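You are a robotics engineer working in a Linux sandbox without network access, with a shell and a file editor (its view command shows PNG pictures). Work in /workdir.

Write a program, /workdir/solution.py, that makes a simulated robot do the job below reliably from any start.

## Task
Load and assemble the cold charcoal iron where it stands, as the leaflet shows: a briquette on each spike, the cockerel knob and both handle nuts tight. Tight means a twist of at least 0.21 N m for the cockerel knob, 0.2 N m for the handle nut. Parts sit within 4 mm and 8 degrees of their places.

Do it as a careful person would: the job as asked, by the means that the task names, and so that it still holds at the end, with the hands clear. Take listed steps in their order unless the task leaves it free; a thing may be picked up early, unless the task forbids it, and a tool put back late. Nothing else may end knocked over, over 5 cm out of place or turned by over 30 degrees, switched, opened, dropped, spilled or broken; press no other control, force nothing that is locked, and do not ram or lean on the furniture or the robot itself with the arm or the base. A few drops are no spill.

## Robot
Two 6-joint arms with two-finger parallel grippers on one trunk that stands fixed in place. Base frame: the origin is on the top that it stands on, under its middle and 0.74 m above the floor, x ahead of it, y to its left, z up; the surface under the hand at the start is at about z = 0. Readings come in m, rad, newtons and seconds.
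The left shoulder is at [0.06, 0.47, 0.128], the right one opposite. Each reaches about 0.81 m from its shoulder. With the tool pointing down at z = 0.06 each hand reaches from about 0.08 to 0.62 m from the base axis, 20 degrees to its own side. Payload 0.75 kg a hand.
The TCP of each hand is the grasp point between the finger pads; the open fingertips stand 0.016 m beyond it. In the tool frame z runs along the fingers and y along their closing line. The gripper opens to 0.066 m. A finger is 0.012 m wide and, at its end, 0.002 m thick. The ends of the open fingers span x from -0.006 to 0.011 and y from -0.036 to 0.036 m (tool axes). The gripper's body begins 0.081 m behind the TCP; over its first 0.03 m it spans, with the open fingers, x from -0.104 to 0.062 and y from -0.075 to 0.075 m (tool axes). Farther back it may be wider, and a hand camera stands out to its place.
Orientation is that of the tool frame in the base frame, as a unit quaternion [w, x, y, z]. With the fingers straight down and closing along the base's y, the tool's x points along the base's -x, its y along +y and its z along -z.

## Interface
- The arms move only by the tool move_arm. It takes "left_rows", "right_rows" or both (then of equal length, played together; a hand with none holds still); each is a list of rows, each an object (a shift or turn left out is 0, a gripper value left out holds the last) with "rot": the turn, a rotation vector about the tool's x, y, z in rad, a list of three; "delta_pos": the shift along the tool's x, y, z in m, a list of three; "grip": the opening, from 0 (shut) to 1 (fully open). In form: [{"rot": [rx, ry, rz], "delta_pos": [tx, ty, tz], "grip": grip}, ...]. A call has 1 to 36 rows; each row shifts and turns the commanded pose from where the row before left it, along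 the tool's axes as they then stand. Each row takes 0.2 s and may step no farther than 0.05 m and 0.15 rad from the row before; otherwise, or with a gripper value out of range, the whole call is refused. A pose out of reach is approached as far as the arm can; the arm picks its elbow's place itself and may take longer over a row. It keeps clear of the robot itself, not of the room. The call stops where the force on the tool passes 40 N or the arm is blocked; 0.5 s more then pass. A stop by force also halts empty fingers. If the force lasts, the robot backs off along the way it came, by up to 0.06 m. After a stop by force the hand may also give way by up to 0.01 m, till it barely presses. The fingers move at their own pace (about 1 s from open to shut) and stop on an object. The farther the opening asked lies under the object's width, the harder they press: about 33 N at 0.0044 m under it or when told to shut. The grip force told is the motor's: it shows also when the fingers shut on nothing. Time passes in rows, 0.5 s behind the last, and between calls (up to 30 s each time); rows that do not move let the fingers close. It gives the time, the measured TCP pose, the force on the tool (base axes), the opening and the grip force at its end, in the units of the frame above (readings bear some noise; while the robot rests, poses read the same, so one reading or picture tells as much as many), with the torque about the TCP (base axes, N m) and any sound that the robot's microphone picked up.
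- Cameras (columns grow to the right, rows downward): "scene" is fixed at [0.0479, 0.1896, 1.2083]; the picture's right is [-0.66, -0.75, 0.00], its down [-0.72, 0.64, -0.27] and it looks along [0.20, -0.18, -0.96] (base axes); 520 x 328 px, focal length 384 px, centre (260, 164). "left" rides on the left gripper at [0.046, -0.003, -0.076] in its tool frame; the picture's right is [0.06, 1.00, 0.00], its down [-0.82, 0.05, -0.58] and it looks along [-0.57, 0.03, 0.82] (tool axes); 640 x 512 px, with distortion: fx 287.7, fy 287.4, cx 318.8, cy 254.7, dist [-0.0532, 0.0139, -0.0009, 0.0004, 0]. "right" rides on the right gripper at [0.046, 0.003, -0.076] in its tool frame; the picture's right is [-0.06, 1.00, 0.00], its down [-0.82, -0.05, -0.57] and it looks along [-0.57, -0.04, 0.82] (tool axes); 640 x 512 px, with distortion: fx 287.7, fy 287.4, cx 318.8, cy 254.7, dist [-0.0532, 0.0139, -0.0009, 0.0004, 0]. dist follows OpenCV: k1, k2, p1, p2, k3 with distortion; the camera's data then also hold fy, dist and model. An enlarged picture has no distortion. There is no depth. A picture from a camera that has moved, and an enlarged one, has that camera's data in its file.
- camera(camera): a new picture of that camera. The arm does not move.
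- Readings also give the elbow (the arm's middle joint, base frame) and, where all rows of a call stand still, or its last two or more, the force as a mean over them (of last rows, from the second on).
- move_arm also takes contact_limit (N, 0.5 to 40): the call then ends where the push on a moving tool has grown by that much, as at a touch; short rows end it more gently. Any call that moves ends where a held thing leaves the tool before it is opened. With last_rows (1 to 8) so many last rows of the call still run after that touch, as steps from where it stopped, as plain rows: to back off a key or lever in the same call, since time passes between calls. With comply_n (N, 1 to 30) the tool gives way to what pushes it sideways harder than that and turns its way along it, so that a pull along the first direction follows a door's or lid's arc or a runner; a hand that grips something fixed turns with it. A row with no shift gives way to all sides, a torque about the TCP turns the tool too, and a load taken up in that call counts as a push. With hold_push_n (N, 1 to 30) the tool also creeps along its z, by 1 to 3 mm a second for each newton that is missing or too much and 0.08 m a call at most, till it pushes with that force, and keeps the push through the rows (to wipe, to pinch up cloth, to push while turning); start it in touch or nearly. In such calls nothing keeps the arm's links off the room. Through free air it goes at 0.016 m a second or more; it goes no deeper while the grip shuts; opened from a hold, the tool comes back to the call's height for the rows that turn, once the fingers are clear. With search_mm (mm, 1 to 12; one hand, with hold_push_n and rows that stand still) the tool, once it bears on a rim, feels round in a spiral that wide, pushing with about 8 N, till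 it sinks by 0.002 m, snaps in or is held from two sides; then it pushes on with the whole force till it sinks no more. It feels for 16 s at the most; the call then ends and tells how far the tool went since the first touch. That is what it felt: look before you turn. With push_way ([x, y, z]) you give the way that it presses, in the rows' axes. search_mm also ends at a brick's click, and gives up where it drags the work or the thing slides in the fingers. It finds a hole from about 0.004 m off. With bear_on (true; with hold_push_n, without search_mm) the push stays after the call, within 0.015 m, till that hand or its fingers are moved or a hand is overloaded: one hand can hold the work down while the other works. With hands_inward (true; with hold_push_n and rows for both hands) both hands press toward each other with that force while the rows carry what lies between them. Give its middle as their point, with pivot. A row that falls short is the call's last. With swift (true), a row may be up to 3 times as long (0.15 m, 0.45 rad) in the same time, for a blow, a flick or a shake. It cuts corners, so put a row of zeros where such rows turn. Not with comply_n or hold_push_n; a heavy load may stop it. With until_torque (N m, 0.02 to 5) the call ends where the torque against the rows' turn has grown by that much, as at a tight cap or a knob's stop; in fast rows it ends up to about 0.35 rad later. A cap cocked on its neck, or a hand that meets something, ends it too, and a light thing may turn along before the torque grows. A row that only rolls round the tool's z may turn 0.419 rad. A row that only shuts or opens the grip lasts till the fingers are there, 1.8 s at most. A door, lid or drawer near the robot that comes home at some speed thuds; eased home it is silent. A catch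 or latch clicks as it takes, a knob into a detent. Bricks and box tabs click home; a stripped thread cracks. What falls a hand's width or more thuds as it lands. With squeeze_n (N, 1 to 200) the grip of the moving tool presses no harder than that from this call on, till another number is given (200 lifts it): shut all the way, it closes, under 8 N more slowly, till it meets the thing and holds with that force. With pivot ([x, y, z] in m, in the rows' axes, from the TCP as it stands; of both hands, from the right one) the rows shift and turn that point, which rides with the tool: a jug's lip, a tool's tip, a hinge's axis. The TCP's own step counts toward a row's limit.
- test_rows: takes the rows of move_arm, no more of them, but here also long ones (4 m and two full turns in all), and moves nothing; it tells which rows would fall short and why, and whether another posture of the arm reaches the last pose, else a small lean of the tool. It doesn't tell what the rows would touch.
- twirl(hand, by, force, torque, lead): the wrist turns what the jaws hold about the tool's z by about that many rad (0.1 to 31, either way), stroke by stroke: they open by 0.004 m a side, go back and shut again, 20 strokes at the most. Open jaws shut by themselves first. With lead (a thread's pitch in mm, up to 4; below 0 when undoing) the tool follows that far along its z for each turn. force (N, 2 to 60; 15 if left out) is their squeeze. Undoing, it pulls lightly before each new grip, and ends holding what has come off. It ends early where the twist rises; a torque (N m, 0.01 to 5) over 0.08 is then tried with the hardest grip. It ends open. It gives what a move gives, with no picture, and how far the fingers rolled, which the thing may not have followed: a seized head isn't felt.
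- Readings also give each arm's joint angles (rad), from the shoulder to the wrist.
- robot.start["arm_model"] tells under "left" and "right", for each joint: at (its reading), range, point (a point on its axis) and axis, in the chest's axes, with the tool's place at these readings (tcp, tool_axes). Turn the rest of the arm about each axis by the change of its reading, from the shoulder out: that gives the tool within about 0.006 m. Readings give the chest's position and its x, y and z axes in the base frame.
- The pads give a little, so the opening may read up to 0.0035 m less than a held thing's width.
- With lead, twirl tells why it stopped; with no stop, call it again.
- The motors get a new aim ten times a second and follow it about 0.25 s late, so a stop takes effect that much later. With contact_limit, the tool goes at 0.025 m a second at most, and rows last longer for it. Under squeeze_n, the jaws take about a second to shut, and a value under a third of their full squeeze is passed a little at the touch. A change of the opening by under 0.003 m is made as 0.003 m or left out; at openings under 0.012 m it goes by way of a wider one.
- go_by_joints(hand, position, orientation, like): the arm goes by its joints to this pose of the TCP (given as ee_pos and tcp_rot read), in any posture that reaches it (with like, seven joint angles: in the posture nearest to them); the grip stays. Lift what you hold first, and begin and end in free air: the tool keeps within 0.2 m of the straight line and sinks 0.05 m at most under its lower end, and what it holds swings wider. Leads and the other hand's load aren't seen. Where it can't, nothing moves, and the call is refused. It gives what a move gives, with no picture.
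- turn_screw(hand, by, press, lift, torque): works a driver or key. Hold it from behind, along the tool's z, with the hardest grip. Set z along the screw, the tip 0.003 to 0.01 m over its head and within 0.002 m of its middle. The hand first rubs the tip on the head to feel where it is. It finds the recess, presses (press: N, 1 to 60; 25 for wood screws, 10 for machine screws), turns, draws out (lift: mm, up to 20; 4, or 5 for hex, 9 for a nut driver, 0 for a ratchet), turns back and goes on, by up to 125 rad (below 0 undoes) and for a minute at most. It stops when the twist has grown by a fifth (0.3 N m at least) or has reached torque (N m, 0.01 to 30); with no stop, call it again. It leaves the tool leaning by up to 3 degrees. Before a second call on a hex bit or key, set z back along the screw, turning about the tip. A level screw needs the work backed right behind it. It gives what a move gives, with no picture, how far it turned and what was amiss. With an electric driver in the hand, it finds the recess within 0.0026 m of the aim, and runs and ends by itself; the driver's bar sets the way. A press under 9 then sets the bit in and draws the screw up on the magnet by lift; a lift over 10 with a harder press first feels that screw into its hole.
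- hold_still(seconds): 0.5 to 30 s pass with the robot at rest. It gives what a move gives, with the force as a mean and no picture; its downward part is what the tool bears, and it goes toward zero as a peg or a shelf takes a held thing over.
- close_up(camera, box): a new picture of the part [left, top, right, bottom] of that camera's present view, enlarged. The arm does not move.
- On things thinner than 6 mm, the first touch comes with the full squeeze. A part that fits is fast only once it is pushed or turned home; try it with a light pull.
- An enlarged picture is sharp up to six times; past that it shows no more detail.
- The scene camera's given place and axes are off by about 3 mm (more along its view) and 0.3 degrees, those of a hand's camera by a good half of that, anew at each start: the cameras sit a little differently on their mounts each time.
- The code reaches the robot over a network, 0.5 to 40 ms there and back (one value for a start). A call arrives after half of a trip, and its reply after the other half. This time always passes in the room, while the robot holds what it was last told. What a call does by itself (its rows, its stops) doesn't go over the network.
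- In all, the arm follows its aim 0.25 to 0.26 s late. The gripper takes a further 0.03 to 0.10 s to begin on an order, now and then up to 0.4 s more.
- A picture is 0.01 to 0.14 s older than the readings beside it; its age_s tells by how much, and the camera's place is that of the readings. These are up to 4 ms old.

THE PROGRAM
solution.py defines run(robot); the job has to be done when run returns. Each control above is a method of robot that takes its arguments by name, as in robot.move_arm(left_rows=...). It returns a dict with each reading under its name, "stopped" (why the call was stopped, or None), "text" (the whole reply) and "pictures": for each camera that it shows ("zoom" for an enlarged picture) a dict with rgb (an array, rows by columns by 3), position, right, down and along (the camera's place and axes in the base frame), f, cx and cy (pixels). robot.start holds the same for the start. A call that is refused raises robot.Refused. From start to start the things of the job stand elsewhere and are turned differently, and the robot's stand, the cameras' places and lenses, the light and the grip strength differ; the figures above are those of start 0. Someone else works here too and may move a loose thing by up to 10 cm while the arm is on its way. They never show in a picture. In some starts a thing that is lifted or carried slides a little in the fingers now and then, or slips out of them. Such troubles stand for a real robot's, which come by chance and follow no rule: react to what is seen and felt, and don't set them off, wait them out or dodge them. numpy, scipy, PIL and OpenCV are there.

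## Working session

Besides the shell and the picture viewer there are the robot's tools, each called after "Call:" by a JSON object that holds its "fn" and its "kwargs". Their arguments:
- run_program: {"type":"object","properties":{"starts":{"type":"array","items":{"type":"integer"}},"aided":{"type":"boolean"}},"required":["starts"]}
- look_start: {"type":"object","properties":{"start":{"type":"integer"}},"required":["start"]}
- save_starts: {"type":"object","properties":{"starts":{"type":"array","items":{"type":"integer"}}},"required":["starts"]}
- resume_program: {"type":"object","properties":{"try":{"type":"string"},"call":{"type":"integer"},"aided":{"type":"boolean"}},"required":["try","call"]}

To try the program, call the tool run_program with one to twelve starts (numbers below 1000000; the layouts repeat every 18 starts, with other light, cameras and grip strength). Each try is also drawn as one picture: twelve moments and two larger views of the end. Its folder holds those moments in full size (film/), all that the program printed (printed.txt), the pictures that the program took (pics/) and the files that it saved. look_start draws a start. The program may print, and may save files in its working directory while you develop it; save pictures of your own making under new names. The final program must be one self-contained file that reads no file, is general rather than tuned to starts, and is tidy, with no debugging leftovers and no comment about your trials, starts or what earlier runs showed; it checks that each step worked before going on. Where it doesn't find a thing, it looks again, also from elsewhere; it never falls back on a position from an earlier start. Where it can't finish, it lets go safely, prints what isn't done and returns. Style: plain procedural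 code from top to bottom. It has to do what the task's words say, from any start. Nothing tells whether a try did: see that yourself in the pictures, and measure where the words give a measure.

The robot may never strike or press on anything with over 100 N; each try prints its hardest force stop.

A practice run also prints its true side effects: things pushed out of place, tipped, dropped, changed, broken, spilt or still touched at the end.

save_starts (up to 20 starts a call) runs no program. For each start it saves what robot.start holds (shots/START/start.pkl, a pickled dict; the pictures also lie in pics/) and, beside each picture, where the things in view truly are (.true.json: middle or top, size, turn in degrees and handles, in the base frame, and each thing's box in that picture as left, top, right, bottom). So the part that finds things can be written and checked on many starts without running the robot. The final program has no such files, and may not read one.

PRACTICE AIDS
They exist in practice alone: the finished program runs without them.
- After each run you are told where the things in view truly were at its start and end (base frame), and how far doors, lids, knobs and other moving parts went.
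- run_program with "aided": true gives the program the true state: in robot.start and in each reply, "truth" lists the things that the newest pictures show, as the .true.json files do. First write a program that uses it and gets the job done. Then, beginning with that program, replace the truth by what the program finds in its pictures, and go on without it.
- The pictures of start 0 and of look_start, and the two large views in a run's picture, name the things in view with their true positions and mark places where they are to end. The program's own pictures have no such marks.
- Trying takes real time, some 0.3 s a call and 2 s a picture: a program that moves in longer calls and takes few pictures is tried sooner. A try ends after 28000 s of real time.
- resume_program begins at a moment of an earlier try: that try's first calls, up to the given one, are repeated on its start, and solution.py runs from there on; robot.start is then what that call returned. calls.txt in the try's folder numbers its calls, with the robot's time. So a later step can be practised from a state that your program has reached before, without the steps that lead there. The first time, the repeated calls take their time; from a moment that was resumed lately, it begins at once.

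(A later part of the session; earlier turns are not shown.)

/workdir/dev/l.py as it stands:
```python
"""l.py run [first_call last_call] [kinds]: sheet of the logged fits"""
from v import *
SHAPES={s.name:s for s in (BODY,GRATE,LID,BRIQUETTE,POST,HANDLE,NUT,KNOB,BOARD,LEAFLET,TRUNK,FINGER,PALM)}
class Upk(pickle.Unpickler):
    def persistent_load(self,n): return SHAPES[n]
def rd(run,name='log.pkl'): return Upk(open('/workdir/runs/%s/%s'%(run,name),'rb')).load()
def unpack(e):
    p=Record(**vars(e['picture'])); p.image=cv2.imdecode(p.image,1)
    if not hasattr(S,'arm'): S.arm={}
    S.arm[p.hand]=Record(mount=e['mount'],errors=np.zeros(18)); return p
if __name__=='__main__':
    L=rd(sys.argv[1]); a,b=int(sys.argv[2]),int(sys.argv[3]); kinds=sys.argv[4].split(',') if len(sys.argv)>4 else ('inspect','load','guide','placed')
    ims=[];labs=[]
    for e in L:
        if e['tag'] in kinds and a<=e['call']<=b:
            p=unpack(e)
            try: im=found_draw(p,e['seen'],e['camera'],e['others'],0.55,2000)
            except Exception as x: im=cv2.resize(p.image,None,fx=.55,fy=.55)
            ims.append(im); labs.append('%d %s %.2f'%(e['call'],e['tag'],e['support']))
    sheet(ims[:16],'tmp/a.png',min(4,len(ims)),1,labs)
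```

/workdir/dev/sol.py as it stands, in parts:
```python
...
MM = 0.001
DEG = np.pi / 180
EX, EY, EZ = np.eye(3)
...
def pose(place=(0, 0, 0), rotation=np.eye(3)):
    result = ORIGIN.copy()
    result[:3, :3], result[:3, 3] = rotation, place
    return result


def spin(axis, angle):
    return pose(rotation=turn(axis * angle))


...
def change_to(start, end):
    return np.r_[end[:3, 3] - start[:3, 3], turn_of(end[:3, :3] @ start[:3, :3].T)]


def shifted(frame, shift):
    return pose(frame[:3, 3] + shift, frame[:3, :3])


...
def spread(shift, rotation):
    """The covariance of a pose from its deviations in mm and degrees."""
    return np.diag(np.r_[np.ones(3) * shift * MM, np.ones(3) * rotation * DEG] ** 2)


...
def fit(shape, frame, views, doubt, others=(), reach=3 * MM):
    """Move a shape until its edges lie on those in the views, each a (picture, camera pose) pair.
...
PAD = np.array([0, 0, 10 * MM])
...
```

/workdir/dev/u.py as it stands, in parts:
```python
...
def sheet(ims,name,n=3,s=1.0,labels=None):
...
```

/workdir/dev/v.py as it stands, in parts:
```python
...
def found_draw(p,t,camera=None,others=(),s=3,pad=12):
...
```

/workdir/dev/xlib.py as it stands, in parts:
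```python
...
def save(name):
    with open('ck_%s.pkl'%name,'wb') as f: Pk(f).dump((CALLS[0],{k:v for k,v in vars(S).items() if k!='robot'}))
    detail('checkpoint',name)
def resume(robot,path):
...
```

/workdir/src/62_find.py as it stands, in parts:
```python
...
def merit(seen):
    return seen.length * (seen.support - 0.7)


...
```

```bash
cd /workdir && export OMP_NUM_THREADS=1 OPENBLAS_NUM_THREADS=1 && grep -h "tighten" runs/022_start[12]/detail.txt runs/02[01]_start0/detail.txt runs/019*/detail.txt | cut -c1-330; sed -n '/MOVE handle/,/checkpoint 11/p' runs/022_start2/detail.txt | cut -c1-120; for r in 022_start1 022_start2; do grep "checkpoint [0-9s]" runs/$r/detail.txt | tr -d '\n' | sed 's/ checkpoint /:/g'; echo; done; sed -n '/checkpoint 7/,/checkpoint 8/p' runs/022_start2/detail.txt | grep -v "inspect\|load" | cut -c1-120 | tr '\n' ';'; cat src/40_vision.py
```

```text
[624] tighten [0.0, 0.28, 0.26, 0.15, 0.15, 0.18, 0.13, 0.08, 0.12, 0.18, 0.25, 0.26, 0.32, 0.36]
[898] tighten [0.0, 0.33, 0.31, 0.32]
[999] tighten [0.0, 0.1, 0.19, 0.22, 0.26, 0.26, 0.28, 0.33, 0.34]
[555] tighten [0.0, 0.14, 0.16, 0.15, 0.13, 0.15, 0.17, 0.15, 0.15, 0.19, 0.2, 0.12, 0.12, 0.15, 0.23, 0.22, 0.16, 0.22, 0.22, 0.2, 0.16, 0.14, 0.24, 0.26, 0.24, 0.25, 0.23, 0.24, 0.25, 0.24, 0.21, 0.24, 0.24, 0.13, 0.21, 0.16, 0.21, 0.22, 0.28, 0.26, 0.28, 0.24, 0.3, 0.08]
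[806] tighten [0.0, 0.06, 0.21, 0.24, 0.21, 0.19, 0.19, 0.17, 0.23, 0.2, 0.08, 0.05, 0.05, 0.09, 0.08, 0.12, 0.2, 0.19, 0.2, 0.27, -0.07, 0.14, 0.19, 0.11, -0.02, 0.05, 0.06, 0.16, 0.17, 0.07, 0.16, 0.19, 0.32, 0.3, 0.36]
[940] tighten [0.0, 0.09, -0.0, -0.01, 0.06, 0.1, 0.13, 0.16, 0.1, 0.16, 0.13, 0.15, 0.24, 0.19, 0.21, 0.26, 0.24, 0.26, 0.17, 0.21, 0.15, 0.22, 0.2, 0.21, 0.02, 0.09, 0.07, 0.12, 0.13, 0.17, 0.16, 0.22, 0.23, 0.25, 0.24, 0.3, 0.13, 0.18]
[714] tighten [0.19, 0.22, 0.19, 0.24, 0.21, 0.24, 0.27, 0.26, 0.3]
[823] tighten [0.14, 0.15, 0.17, 0.13, 0.15, 0.12, 0.14, 0.09, 0.08, 0.04, 0.04, 0.05, 0.1, 0.19, 0.21]
[835] tighten [0.16, 0.33, 0.32]
[618] MOVE handle right pitch 0 cost 1.7 [ 392. -289.   16.] tilt 0 FINAL
[620] inspect handle [-1.2  0.2  1.5  0.2  0.2  0.1] sup 0.97 len 386
[627] grip handle [-1.3  0.4  0.6] [-0.6  1.  -0.7  0.1  0.1  0.4] 25.5
[629] load handle [ 0.6  0.   0.  -0.2  0.   0.5] sup 0.97 len 295
[631] guide lid [ 0.4  0.9 -0.4  0.  -0.   0. ] sup 1.00 len 232
[633] load handle [ 0.1 -0.  -0.2  0.1  0.1  0. ] sup 0.97 len 294
[638] entry handle [-0.1 -0.3 -1.5] [1.  0.3 0.9]
[639] seat handle [ 0.9  0.1 15.8  1.7 -1.2 -0.3]
[641] load handle [ 0.1 -0.  -0.1 -0.   2.1 -0.1] sup 0.96 len 292
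[647] entry handle [ 0.1 -0.1  0.7] [-0.5  0.4  3.6]
[648] again [0.1 0.5 1.2]
[649] seat handle [-0.2 -1.2 -0.4 -0.4  0.3 -0. ]
[652] placed handle [-1.  -1.2 -1.  -0.4 -0.3 -0.1] sup 0.97 len 355
[652] checkpoint 11
[86]:s[224]:0[251]:1[272]:2[295]:3[324]:4[354]:5[379]:6[414]:7[626]:8[666]:9[692]:10[712]:11[900]:12[1001]:13
[85]:s[111]:0[134]:1[156]:2[176]:3[203]:4[229]:5[263]:6[323]:7[557]:8[588]:9[618]:10[652]:11[808]:12[942]:13
[323] checkpoint 7;[323] MOVE knob left pitch 72 cost 14.1 [518.  -8.  22.] tilt 112 -> [440. 200.] tilt 30;[332] grip knob [ 0.7 -0.6  2.1] [-2.5 -1.5 -1.   0.2 -0.5  0.2] 25.0;[338] down knob [-0.1  1.8 -0.7 -0.   0.1 -0.2];[340] MOVE knob left pitch 0 cost 5.6 [440. 202.  16.] tilt 0 -> [160.  20.] tilt 0;[345] grip knob [ 0.4 -0.1 -0.5] [-0.4 -0.   0.3 -0.  -0.3  0.2] 24.8;[351] down knob [ 1.5 -1.1 -1.7 -0.5 -0.1  0.1];[353] MOVE knob right pitch 0 cost 3.8 [161.  19.   8.] tilt 0 FINAL;[363] grip knob [-0.4 -0.1 -0.5] [ 0.   0.4  0.5 -0.2 -0.  -0.3] 25.5;[367] guide lid [-0.7 -0.6 -0.8 -0.2  0.1  0.1] sup 0.94 len 359;[375] entry knob [-0.   0.3  2.7] [ 0.3 -0.4  2.4];[380] turns 0.06 6.8;[398] turns 0.95 6.2;[419] turns 1.84 5.3;[438] turns 2.72 4.3;[459] turns 3.61 3.3;[476] turns 4.50 2.2;[494] turns 5.39 2.0;[508] STOPPED move_arm stopped in row 11 (right hand): the torque grew by the amount asked; the commanded pose is now th;[511] turns 6.04 1.1;[555] tighten [0.0, 0.14, 0.16, 0.15, 0.13, 0.15, 0.17, 0.15, 0.15, 0.19, 0.2, 0.12, 0.12, 0.15, 0.23, 0.22, 0.16, 0.22,;[557] checkpoint 8;

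# ---------------------------------------------------------------- pictures

HUES = np.array([[0, 1, 0], [3, -3, 0], [0, 2, -2]], np.float32)  # brightness and two hues from log colours


def camera_pose(data):
    axes = np.array([data["right"], data["down"], data["along"]]).T
    return pose(data["position"], Rotation.from_matrix(axes).as_matrix())


def make_picture(hand, data):
    arm = S.arm[hand]
    return Record(hand=hand, image=data["rgb"], f=data["f"], centre=np.array([data["cx"], data["cy"]]), width=arm.width,
                  joints=backward(hand, camera_pose(data) @ inverse(arm.mount)))


def look(hand, points=None, margin=8 * MM):
    """A picture of the hand's camera, enlarged around these points as far as it shows them."""
    lens = S.arm[hand].lens
    size = np.array(lens["rgb"].shape[1::-1], float)
    middle, share = size / 2, 1.0
    if points is not None:
        local = carry(inverse(camera_on(hand, tool_now(hand))), np.atleast_2d(points))
        rays = np.clip(local[:, :2] / np.maximum(local[:, 2:], 0.01), -1.3, 1.3)
        spots = [lens["cx"], lens["cy"]] + lens["f"] * rays * (1 + 0.7 * lens["dist"][0] * norm(rays)[:, None] ** 2)
        border = lens["f"] * margin / max(local[:, 2].mean(), 0.05)
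        low, high = np.clip(spots.min(0) - border, 0, size), np.clip(spots.max(0) + border, 0, size)
        share = np.clip(((high - low) / size).max(), 1 / 6, 1)
        middle = np.clip((low + high) / 2, share * size / 2, size - share * size / 2)
    box = np.r_[middle - share * size / 2, middle + share * size / 2].round().astype(int).tolist()
    return make_picture(hand, S.robot.close_up(camera=hand, box=box)["pictures"]["zoom"])


def camera_on(hand, tool, errors=None):
    errors = S.arm[hand].errors if errors is None else errors
    return tool @ nudged(S.arm[hand].mount, errors[12:])


def camera_of(picture, errors=None):
    return camera_on(picture.hand, true_tool(picture.hand, picture.joints, errors), errors)


def pixels(picture, camera, points):
    local = carry(inverse(camera), points)
    return picture.centre - 0.5 + picture.f * local[..., :2] / np.maximum(local[..., 2:], 0.01)


def in_picture(picture, spots, border=2):
    return np.all((spots > border) & (spots < np.array(picture.image.shape[1::-1]) - 1 - border), axis=-1)


def ray_to_level(picture, camera, spot, height):
    ray = camera[:3, :3] @ np.r_[(np.asarray(spot) + 0.5 - picture.centre) / picture.f, 1]
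    return camera[:3, 3] + ray * (height - camera[2, 3]) / min(ray[2], -0.05)


def hidden(points, eye, things, margin):
    """Which points these things, grown by the margin, hide from the eye."""
    result = np.zeros(len(points), bool)
    for other in things:
        back = inverse(other.frame)
        local, origin = carry(back, points), carry(back, eye)
        rays = unit(local - origin)
        for piece in other.shape.pieces:
            towards = piece.middle - origin
            near = ~result & (towards @ towards - (rays @ towards) ** 2 < (piece.radius + 2 * abs(margin)) ** 2)
            if near.any():
                here = local[near] @ piece.planes[:, :3].T + piece.planes[:, 3] - margin
                drop = here - (piece.planes[:, :3] @ origin + piece.planes[:, 3] - margin) + 1e-12
                share = here / drop
                result[near] = np.where(drop > 0, share, 0).max(1).clip(0) < np.where(drop < 0, share, 1).min(1).clip(None, 1)
    return result


def shown_edges(shape, frame, eye):
    """The edge samples that face the eye: their points, the ways across them (outwards, on an
    outline), their lengths and kinds, and whether they lie on an outline."""
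    edges = shape.edges
    sight = unit(carry(inverse(frame), eye) - edges[:, :3])
    one, other = (edges[:, 6:9] * sight).sum(1), (edges[:, 9:12] * sight).sum(1)
    outer = one * other < 0
    shown = outer | (edges[:, 13] != SMOOTH) & (np.minimum(one, other) > 0.1)
    edges, outer = edges[shown], outer[shown]
    across = np.cross(edges[:, 3:6], sight[shown])
    across[outer & ((across * (edges[:, 6:9] + edges[:, 9:12])).sum(1) < 0)] *= -1
    return carry(frame, edges[:, :3]), unit(across) @ frame[:3, :3].T, edges[:, 12] * norm(across), edges[:, 13], outer


def visible_edges(shape, frame, picture, camera, others):
    """Those of them that this picture shows."""
    points, across, lengths, kinds, _ = shown_edges(shape, frame, camera[:3, 3])
    keep = in_picture(picture, pixels(picture, camera, points))
    for things, margin in ((own_fingers(picture, camera), 1.2), ([thing(shape, frame)], -0.15), (others, 0.3)):
        keep[keep] = ~hidden(points[keep], camera[:3, 3], things, margin * MM)
    return points[keep], across[keep], lengths[keep], kinds[keep]


def measure_edges(picture, camera, points, across, kinds, reach):
    """Scan the picture across each edge sample. Gives the offsets (m) and strengths of its steps."""
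    pixel = np.median(carry(inverse(camera), points)[:, 2]) / picture.f
    step = max(reach / 10, 0.4 * pixel)
    offsets = np.arange(-12, 13) * step
    spots = pixels(picture, camera, points[:, None] + offsets[:, None] * across[:, None]).astype(np.float32)
    blur = max(0.8, 0.7 * step / pixel, 0.1 * MM / pixel)
    scan = cv2.remap(cv2.GaussianBlur(picture.image.astype(np.float32), (0, 0), blur), spots[..., 0], spots[..., 1],
                     cv2.INTER_LINEAR, borderMode=cv2.BORDER_REPLICATE)
    rise = (scan[:, 2:] - scan[:, :-2]) / (scan.mean(1, keepdims=True) + 10) @ HUES.T
    slope = norm(rise) * 1.5 * blur * pixel / step * ((kinds != DARK_INSIDE)[:, None] | (rise[..., 0] > 0))
    before, here, after = slope[:, :-2], slope[:, 1:-1], slope[:, 2:]
    bend = np.minimum(before - 2 * here + after, -1e-9)
    strength = (here > before) * (here >= after) * here ** 2 / (here ** 2 + 0.15 ** 2)
    return offsets[2:-2] + step * np.clip(0.5 * (before - after) / bend, -0.5, 0.5), strength, pixel


def fit(shape, frame, views, doubt, others=(), reach=3 * MM):
    """Move a shape until its edges lie on those in the views, each a (picture, camera pose) pair.
    doubt is the covariance of the given pose. The result holds the pose, what the pictures alone
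    tell about it (weight and pull, the normal equations), and the share of its edges that were found."""
    start, stiffness = frame, np.linalg.inv(doubt)
    result = Record(shape=shape, frame=frame, weight=np.zeros((6, 6)), pull=np.zeros(6), support=0.0, length=0.0)
    for reach in (reach, reach, 0.6 * reach, max(0.3 * reach, 0.8 * MM), 0.8 * MM):
        scans = []
        for picture, camera in views:
            points, across, lengths, kinds = visible_edges(shape, frame, picture, camera, others)
            if len(points) >= 5:
                offsets, strength, pixel = measure_edges(picture, camera, points, across, kinds, reach)
                scans.append((points, across, lengths, offsets, strength, np.full(len(points), pixel)))
        if not scans:
            return result
        points, across, lengths, offsets, strength, pixel = map(np.concatenate, zip(*scans))
        slopes = np.c_[across, np.cross(points - frame[:3, 3], across)]
        worth = lengths / (8 * MM + 0.15 * shape.radius) / ((0.1 * MM) ** 2 + (0.25 * pixel) ** 2 + (0.1 * reach) ** 2)
        change, drift = np.zeros(6), change_to(start, frame)
        for narrowing in (0.6, 0.45, 0.35, 0.3):
            width = np.maximum(narrowing * reach, 0.8 * pixel)[:, None]
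            match = strength * np.exp(-0.5 * ((offsets - (slopes @ change)[:, None]) / width) ** 2)
            found = match.sum(1) + 1e-9
            trust = worth * found / (found + 0.3)
            weight, pull = (slopes.T * trust) @ slopes, (slopes.T * trust) @ ((match * offsets).sum(1) / found)
            change = np.linalg.solve(weight + stiffness, pull - stiffness @ drift)
        frame = nudged(frame, change)
        result = Record(shape=shape, frame=frame, weight=weight, pull=pull - weight @ change,
                        support=np.minimum(2 * found, 1) @ lengths / lengths.sum(), length=lengths.sum())
    return resultgrep: runs/019*/detail.txt: No such file or directory
```

```bash
cd /workdir && export OMP_NUM_THREADS=1 OPENBLAS_NUM_THREADS=1 && cat > dev/t21.py <<'E'
from l import *
np.set_printoptions(precision=1,suppress=True,linewidth=200)
L=rd('022_start1'); ims=[];labs=[]
good={}
for e in L:
    if e['tag']=='load' and e['support']>0.9: last=e['seen'].frame
    if e['tag']=='load' and e['call'] in (114,122,180):
        p=unpack(e); views=[(p,e['camera'])]; sh=e['seen'].shape; t=time.time()
        R=[]
        for a in range(-32,33,4):
            for x,z in ((0,0),(0,-5),(4,0),(-4,0),(0,5)):
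                g=shifted(pose(PAD)@spin(EY,a*DEG)@pose(-PAD)@last,np.array([x,0,z])*MM)
                f=fit(sh,g,views,spread((4,1,4),(3,5,5)),e['others'],4*MM); R.append((merit(f),f.support,a,x,z,f))
        R.sort(key=lambda r:-r[0]); print(e['call'],time.time()-t)
        for r in R[:5]: c=change_to(last,r[5].frame); print('  %.3f %.2f'%r[:2],r[2:5],c[:3]*1000,c[3:]/DEG)
        ims.append(found_draw(p,R[0][5],e['camera'],e['others'],0.7,2000)); labs.append(str(e['call']))
sheet(ims,'tmp/a.png',3,1,labs)
E
python dev/t21.py; cat src/42_search.py src/62_find.py
```

```text
114 4.345123052597046
  -0.055 0.62 (-16, 0, -5) [-10.7   1.9  -3.5] [ -1.4 -17.4  -1.9]
  -0.063 0.61 (-20, 0, -5) [-12.2   1.7  -3.7] [ -0.3 -21.5  -1.1]
  -0.071 0.60 (-16, 0, 0) [-10.7   1.2   3.1] [  0.9 -14.4  -3. ]
  -0.075 0.60 (-12, -4, 0) [-11.    1.    3.6] [ -0.  -11.1  -1.8]
  -0.082 0.58 (-4, -4, 0) [-6.1  0.8  1.4] [-0.6 -2.7 -1.4]
122 4.220687627792358
  -0.059 0.61 (-16, 0, -5) [-9.4  1.6 -0.4] [  0.4 -11.9  -2.7]
  -0.077 0.59 (-12, 0, 0) [-8.1  1.1  0.8] [ -0.2 -12.4  -2.3]
  -0.082 0.58 (-8, 0, -5) [-5.1 -0.  -4.1] [-0.2 -7.5 -1.6]
  -0.082 0.58 (0, -4, 0) [-3.8 -0.  -1.8] [-0.2 -2.2 -0.3]
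  -0.084 0.58 (-12, 0, -5) [-7.4  0.5 -3.8] [  1.  -10.9  -2.7]
180 4.018282651901245
  0.179 0.95 (-16, 0, -5) [-9.6  1.1 -2. ] [ -3.3 -18.5  -3.9]
  0.121 0.87 (-12, 0, -5) [-9.4  0.9 -2.5] [ -2.8 -18.5  -3.8]
  0.011 0.72 (-16, 0, 0) [-10.7   0.8  -0.9] [ -2.3 -19.3  -2.9]
  -0.011 0.69 (-12, 0, 0) [-8.6  1.3  0. ] [ -3.  -14.9  -3.2]
  -0.015 0.68 (-20, 0, -5) [-11.1   0.4  -1.2] [ -0.8 -20.   -2. ]


# ---------------------------------------------------------------- finding things

def tones(image):
    """Brightness and yellowness of each pixel; shade shifts only the first."""
    red, green, blue = np.log(image.astype(np.float32) + 8).transpose(2, 0, 1)
    return np.dstack([green, green - blue - 1.35 * (red - green)])


def colour_maps(hand, image):
    """How much each pixel looks like each kind of part, against the usual tones of the table."""
    bright, yellow = (tones(cv2.GaussianBlur(image, (0, 0), 0.7)) - S.arm[hand].ground).transpose(2, 0, 1)
    brass = np.clip((yellow - 0.05) / 0.15, 0, 1)
    return {"brass": brass, "black": np.clip((-bright - 0.45) / 0.3, 0, 1) * (1 - brass),
            "wood": np.clip((-yellow - 0.08) / 0.12, 0, 1) * np.clip((-bright - 0.2) / 0.3, 0, 1)}


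def edge_maps(image):
    """For each of twelve directions, how clearly an edge crosses it at or beside each pixel."""
    layers = cv2.GaussianBlur(np.log(image.astype(np.float32) + 10) @ HUES.T, (0, 0), 0.7)
    right, down = cv2.Sobel(layers, -1, 1, 0) / 4, cv2.Sobel(layers, -1, 0, 1) / 4
    power = (right ** 2 + down ** 2).sum(2)
    direction = np.arctan2(2 * (right * down).sum(2), (right ** 2 - down ** 2).sum(2))
    maps = [power / (power + 0.15 ** 2) * np.clip(np.cos(direction - k * np.pi / 6), 0, 1) ** 2 for k in range(12)]
    return [cv2.GaussianBlur(cv2.dilate(one.astype(np.float32), np.ones((3, 3))), (0, 0), 0.7) for one in maps]


def shrunk(picture, f):
    scale = min(f / picture.f, 1)
    return Record(**{**vars(picture), "f": picture.f * scale, "centre": picture.centre * scale,
                     "image": cv2.resize(picture.image, None, fx=scale, fy=scale, interpolation=cv2.INTER_AREA)})


def cover(picture, camera, things):
    """The pixels that these things cover."""
    mask = np.zeros(picture.image.shape[:2], np.uint8)
    for item in things:
        for piece in item.shape.pieces:
            corners = carry(item.frame, piece.corners)
            if carry(inverse(camera), corners)[:, 2].max() > 0.02:
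                outline = cv2.convexHull((pixels(picture, camera, corners).clip(-1e4, 1e4) * 16).astype(np.int32))
                cv2.fillConvexPoly(mask, outline, 1, shift=4)
    return mask


def own_fingers(picture, camera):
    return fingers(camera @ inverse(camera_on(picture.hand, np.eye(4))), picture.width)


def search(guesses, picture, camera, radius, others=(), detail=1 * MM):
    """Slide each guess level by up to the radius, to where edges and colours suit it best.
    Gives the guesses at those places with their scores, the best first."""
    distance = carry(inverse(camera), guesses[0].frame[:3, 3])[2]
    small = shrunk(picture, distance / detail)
    span = int(radius * small.f / distance) + 1
    unseen = cv2.dilate(cover(small, camera, own_fingers(small, camera) + list(others)), np.ones((3, 3))) > 0
    colours = colour_maps(picture.hand, small.image)
    layers = np.array(edge_maps(small.image) + list(colours.values()))
    layers[:, unseen] = 0.4
    layers = np.pad(layers, ((0, 0), (2 * span, 2 * span), (2 * span, 2 * span)), constant_values=0.4)
    windows = np.lib.stride_tricks.sliding_window_view(layers, (2 * span + 1, 2 * span + 1), (1, 2))

    def mean_at(layer, spots):
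        spots = spots.round().astype(int) + span
        inside = np.all((spots >= 0) & (spots < windows.shape[2:0:-1]), axis=1)
        chosen = windows[np.broadcast_to(layer, len(spots))[inside], spots[inside, 1], spots[inside, 0]]
        return (chosen.sum(0) + 0.4 * (~inside).sum()) / len(spots)

    results = []
    for guess in guesses:
        points, across, lengths, kinds, outer = shown_edges(guess.shape, guess.frame, camera[:3, 3])
        picks = np.searchsorted(np.cumsum(lengths), (np.arange(70) + 0.5) / 70 * lengths.sum())
        picks = picks[~hidden(points[picks], camera[:3, 3], [guess], -0.15 * MM)]
        points, across, outer = points[picks], across[picks], outer[picks]
        spots = pixels(small, camera, points)
        beside = unit(pixels(small, camera, points + 0.1 * MM * across) - spots)
        score = mean_at((np.arctan2(beside[:, 1], beside[:, 0]) * 12 / np.pi).round().astype(int) % 12, spots)
        if guess.shape.colour:
            layer = 12 + list(colours).index(guess.shape.colour)
            inner = mean_at(layer, (spots - 2 * beside)[outer])
            score = 0.6 * score + 0.2 * inner + 0.2 * (inner - mean_at(layer, (spots + 2.5 * beside)[outer]))
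        row, column = np.unravel_index(score.argmax(), score.shape)
        place = guess.frame[:3, 3]
        spot = pixels(small, camera, place) + [column - span, row - span]
        results.append(Record(shape=guess.shape, frame=pose(ray_to_level(small, camera, spot, place[2]), guess.frame[:3, :3]),
                              score=score[row, column]))
    return sorted(results, key=lambda result: -result.score)


# ---------------------------------------------------------------- the loose parts

STOCK = [(LID, 1), (GRATE, 1), (HANDLE, 1), (BRIQUETTE, 6), (POST, 2), (KNOB, 1), (NUT, 2)]
# The ways that a part may rest, in degrees: the tilt of its axis, its roll about it, the yaws that differ.
ATTITUDES = {"lid": [(0, 0, range(0, 360, 6))], "grate": [(0, 0, range(0, 360, 6))],
             "handle": [(0, 0, range(0, 180, 6)), (90, 90, range(0, 180, 6))],
             "briquette": [(0, 0, range(0, 60, 10)), (90, 0, range(0, 180, 10))],
             "post": [(0, 0, [0]), (90, 0, range(0, 180, 10)), (45, 0, range(0, 360, 15))],
             "nut": [(0, 0, [0]), (180, 0, [0]), (90, 0, range(0, 360, 15))],
             "knob": [(0, 0, range(0, 360, 20))] + [(90, roll, range(0, 360, 15)) for roll in range(0, 360, 60)]
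             + [(tilt, roll, range(0, 360, 15)) for tilt in (110, 128) for roll in (90, -90)]}


def ground_at(place):
    """The height of what a part would stand on there."""
    on_board = depth_outside(BOARD.pieces[0], carry(inverse(S.board.frame), np.r_[place[:2], 4 * MM])) < 0
    return BOARD_HEIGHT * MM if on_board else 0.0


def is_level(place, radius):
    return len({ground_at(point) for point in place[:2] + circle(radius, corners=8)}) == 1


def at_ease(part):
    """The part's rotation with its tilt brought to the nearest one in which it rests on level ground."""
    axis = part.frame[:3, 2]
    tilt, tilts = angle_between(axis, EZ), np.array((0, 90, 110) if part.shape is KNOB else (0, 90, 180)) * DEG
    return turn(unit(np.cross(EZ, axis)) * (tilts[np.abs(tilts - tilt).argmin()] - tilt)) @ part.frame[:3, :3]


def levelled(frame, height):
    return pose(np.r_[frame[:2, 3], height], turn(EZ * np.arctan2(frame[1, 0], frame[0, 0])))


def resting(shape, place, rotation):
    """The part turned so, and set down at this place."""
    return thing(shape, pose(np.r_[place[:2], ground_at(place) - lowest(thing(shape, pose(rotation=rotation)))], rotation))


def views_of(item, pictures):
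    """The three pictures that show a thing largest and clear of the fingers, one for each standpoint."""
    ranked, views = [], []
    for picture in pictures:
        camera, points = camera_of(picture), carry(item.frame, item.shape.corners[::5])
        clear = in_picture(picture, pixels(picture, camera, points)) & ~hidden(points, camera[:3, 3], own_fingers(picture, camera), 0)
        if clear.mean() > 0.5:
            ranked.append((clear.mean() ** 3 * picture.f / norm(camera[:3, 3] - item.frame[:3, 3]), picture, camera))
    for _, picture, camera in sorted(ranked, key=lambda entry: -entry[0]):
        if all(norm(camera[:3, 3] - other[:3, 3]) > 0.02 for _, other in views):
            views.append((picture, camera))
    return views[:3]


def merit(seen):
    return seen.length * (seen.support - 0.7)


def identify(shapes, picture, spot, radius, pictures, others):
    """The part of one of these shapes that best explains what the pictures show around a spot of one of them."""
    camera, fits = camera_of(picture), []
    for shape in shapes:
        large = shape.radius > 50 * MM
        for tilt, roll, yaws in ATTITUDES[shape.name]:
            guesses = []
            for yaw in yaws:
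                guess = resting(shape, ray_to_level(picture, camera, spot, 0.02),
                                turn(EZ * yaw * DEG) @ turn(EY * tilt * DEG) @ turn(EZ * roll * DEG))
                guesses.append(thing(shape, pose(ray_to_level(picture, camera, spot, guess.frame[2, 3]), guess.frame[:3, :3])))
            fits += search(guesses, picture, camera, radius, others, (2.5 if large else 1) * MM)[:2]
    best, fits = Record(support=0.0, length=0.0), sorted(fits, key=lambda seen: -seen.score)
    for seen in [seen for seen in fits[:10] if seen.score > max(0.4, fits[0].score - 0.12)]:
        views = views_of(seen, pictures) or [(picture, camera)]
        doubt = spread((10, 10, 4), (4, 4, 10) if seen.shape.radius > 50 * MM else 15)
        seen = fit(seen.shape, seen.frame, [(picture, camera)], spread((10, 10, 1), (1, 1, 10)), others, 4 * MM)
        seen = fit(seen.shape, seen.frame, views, doubt, others, 5 * MM)
        best = seen if merit(seen) > merit(best) else best
    return best


def blobs(picture, colour, known):
    """The patches of a colour that no known thing explains: their middles, areas and radii."""
    camera = camera_of(picture)
    small = shrunk(picture, camera[2, 3] / MM)
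    explained = cv2.dilate(cover(small, camera, own_fingers(small, camera) + known), np.ones((9, 9)))
    mask = ((colour_maps(picture.hand, small.image)[colour] > 0.5) & (explained == 0)).astype(np.uint8)
    mask = cv2.morphologyEx(cv2.morphologyEx(mask, cv2.MORPH_CLOSE, np.ones((3, 3))), cv2.MORPH_OPEN, np.ones((4, 4)))
    _, _, boxes, middles = cv2.connectedComponentsWithStats(mask)
    for box, middle in zip(boxes[1:], middles[1:]):
        spot = middle * picture.f / small.f
        place = ray_to_level(picture, camera, spot, 0.02)
        size = carry(inverse(camera), place)[2] / small.f
        if -0.05 < place[0] < 0.62 and abs(place[1]) < 0.55:
            yield spot, box[4] * size ** 2, box[2:4].max() / 2 * size


def missing(shape):
    return dict((one.name, count) for one, count in STOCK)[shape.name] - sum(part.shape is shape for part in S.parts)


def loose(shape):
    return [part for part in S.parts if part.shape is shape and not part.placed]


def forget(part):
    S.parts = [other for other in S.parts if other is not part]


def detect(pictures, least_support):
    """Add the missing parts that these pictures show."""
    for shapes, areas in (([LID], (4000, 40000)), ([HANDLE], (400, 8000)), ([POST, KNOB, NUT], (120, 5000)),
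                          ([GRATE], (4000, 30000)), ([BRIQUETTE], (200, 5000))):
        for picture in sorted(pictures, key=lambda picture: picture.f * (1 if areas[0] > 300 else -1)):
            tried = []
            while any(missing(shape) for shape in shapes):
                known = [item for item in obstacles() if item is not S.board]
                patches = [patch for patch in blobs(picture, shapes[0].colour, known) if areas[0] < patch[1] / MM ** 2 < areas[1]
                           and all(norm(patch[0] - spot) > 3 for spot in tried)]
                if not patches:
                    break
                spot, _, radius = patches[0]
                tried.append(spot)
                seen = identify(shapes, picture, spot, min(radius + 10 * MM, 70 * MM), pictures, known)
                DEBUG(seen, picture, spot)
                if seen.support > least_support and seen.length > 4 * seen.shape.radius and gap([seen], known) > -4 * MM:
                    S.parts.append(Record(shape=seen.shape, frame=seen.frame, support=seen.support, placed=False))
                    if missing(seen.shape) < 0:
                        forget(min(loose(seen.shape), key=lambda part: part.support))


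def find_fixture(shape, frame, pictures):
    """Fit the board or the leaflet, beginning where it would stand beside the body."""
    views = [(picture, camera_of(picture)) for picture in pictures]
    fits = []
    for reaches in ((50, 15, 4), (25, 10, 4), (10, 4)):
        seen = thing(shape, frame)
        for reach in reaches:
            seen = fit(shape, levelled(seen.frame, frame[2, 3]), views, spread((30, 30, 0.1), (0.02, 0.02, 5)), [S.body], reach * MM)
        fits.append(seen)
    S.fixtures.append(thing(shape, levelled(max(fits, key=lambda seen: seen.support).frame, frame[2, 3])))
    return S.fixtures[-1]


def survey():
    """Find the board, the leaflet and all loose parts, from the pictures of both hands."""
    wide, pictures = [], []
    for hand in HANDS:
        calibrate_arm(hand)
        for place, pitch in OVERVIEWS[hand]:
            wide.append(overview(hand, place, pitch))
            pictures += [wide[-1]] + details(hand)
    S.board = find_fixture(BOARD, S.body.frame @ pose(np.array([10, 35, 0]) * MM), wide)
    S.leaflet = find_fixture(LEAFLET, S.body.frame @ pose(np.array([10, 215, -BOARD_HEIGHT]) * MM), wide)
    for least_support in (0.84, 0.77):
        detect(pictures, least_support)


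def details(hand):
    """Enlarged pictures of all that the hand's camera sees past its open fingers."""
    return [make_picture(hand, S.robot.close_up(camera=hand, box=box)["pictures"]["zoom"])
            for box in ([0, 0, 320, 256], [320, 0, 640, 256], [160, 100, 480, 356])]
```

View /workdir/tmp/a.png

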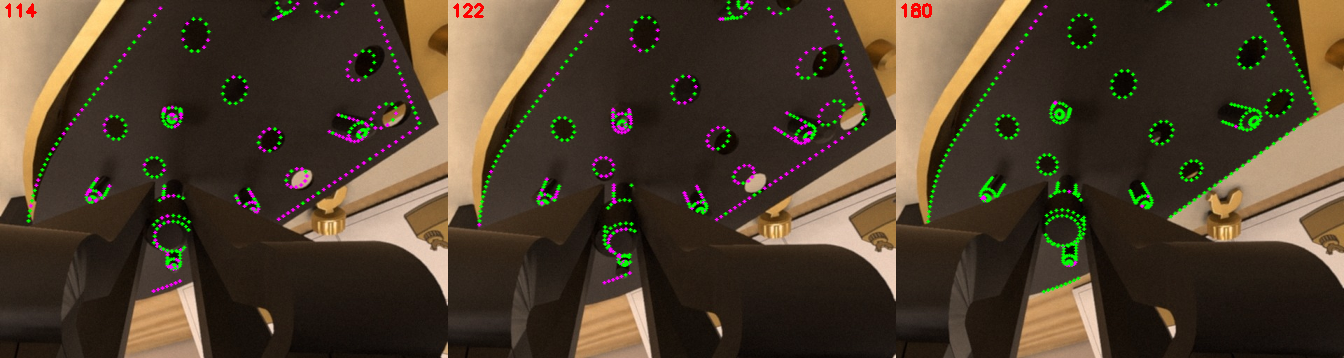

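```bash
cd /workdir && export OMP_NUM_THREADS=1 OPENBLAS_NUM_THREADS=1 && cat > dev/t21.py <<'E'
from l import *
np.set_printoptions(precision=1,suppress=True,linewidth=200)
L=rd('022_start1')
SLIDES=[pose(PAD)@spin(axis,angle*DEG)@pose(-PAD) for axis,angles in ((EY,(6,-6,14,-14,25,-25)),(EZ,(7,-7))) for angle in angles]+[pose(np.array(s)*MM) for s in ((4,0,0),(-4,0,0),(0,0,5),(0,0,-5))]
for e in L:
    if e['tag']=='load' and e['support']>0.9: last=e['seen'].frame
    if e['tag']=='load' and e['call'] in (114,122,180):
        p=unpack(e); views=[(p,e['camera'])]; sh=e['seen'].shape; t=time.time()
        for reach in (4,7):
          best=fit(sh,last,views,spread((2.5,.7,2.5),(1,4,3)),e['others'])
          for k in range(5):
            if best.support>0.88: break
            new=max([best]+[fit(sh,s@best.frame,views,spread((4,1,4),(3,5,5)),e['others'],reach*MM) for s in SLIDES],key=lambda s:s.length*(s.support-0.5))
            if new is best: break
            best=new; c=change_to(last,best.frame); print(e['call'],reach,k,'%.2f'%best.support,c[:3]*1000,c[3:]/DEG,'%.1f s'%(time.time()-t))
E
python dev/t21.py
```

```text
114 4 0 0.59 [-10.6   1.1   2.6] [  1.2 -14.9  -3.4] 0.6 s
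114 4 1 0.61 [-10.7   2.2  -1.8] [ -0.8 -16.8  -2.9] 1.1 s
114 4 2 0.94 [-10.7   2.7  -5.9] [ -5.6 -19.5  -2.3] 1.6 s
114 7 0 0.58 [-12.6   0.8   0.4] [  2.  -23.9  -2.6] 2.2 s
114 7 1 0.94 [-10.7   2.7  -5.9] [ -5.5 -19.5  -2.3] 2.8 s
122 4 0 0.59 [-1.3  0.6 -4.8] [-0.6 -1.5 -1.1] 0.6 s
122 4 1 0.60 [-9.2  1.7 -0.8] [  0.4 -12.5  -3.2] 1.1 s
122 4 2 0.90 [-10.    2.9  -7.6] [ -5.7 -18.1  -1.9] 1.7 s
122 7 0 0.58 [-7.4  1.2 -1.9] [ 0.  -9.4 -3.3] 2.3 s
122 7 1 0.95 [-10.1   2.9  -8. ] [ -5.6 -18.9  -1.9] 3.0 s
180 4 0 0.74 [-10.3   1.   -0.7] [ -3.  -18.3  -3.2] 0.6 s
180 4 1 0.95 [-9.6  1.1 -2. ] [ -3.4 -18.5  -4. ] 1.2 s
180 7 0 0.95 [-9.6  1.1 -2. ] [ -3.4 -18.5  -4. ] 1.9 s
```

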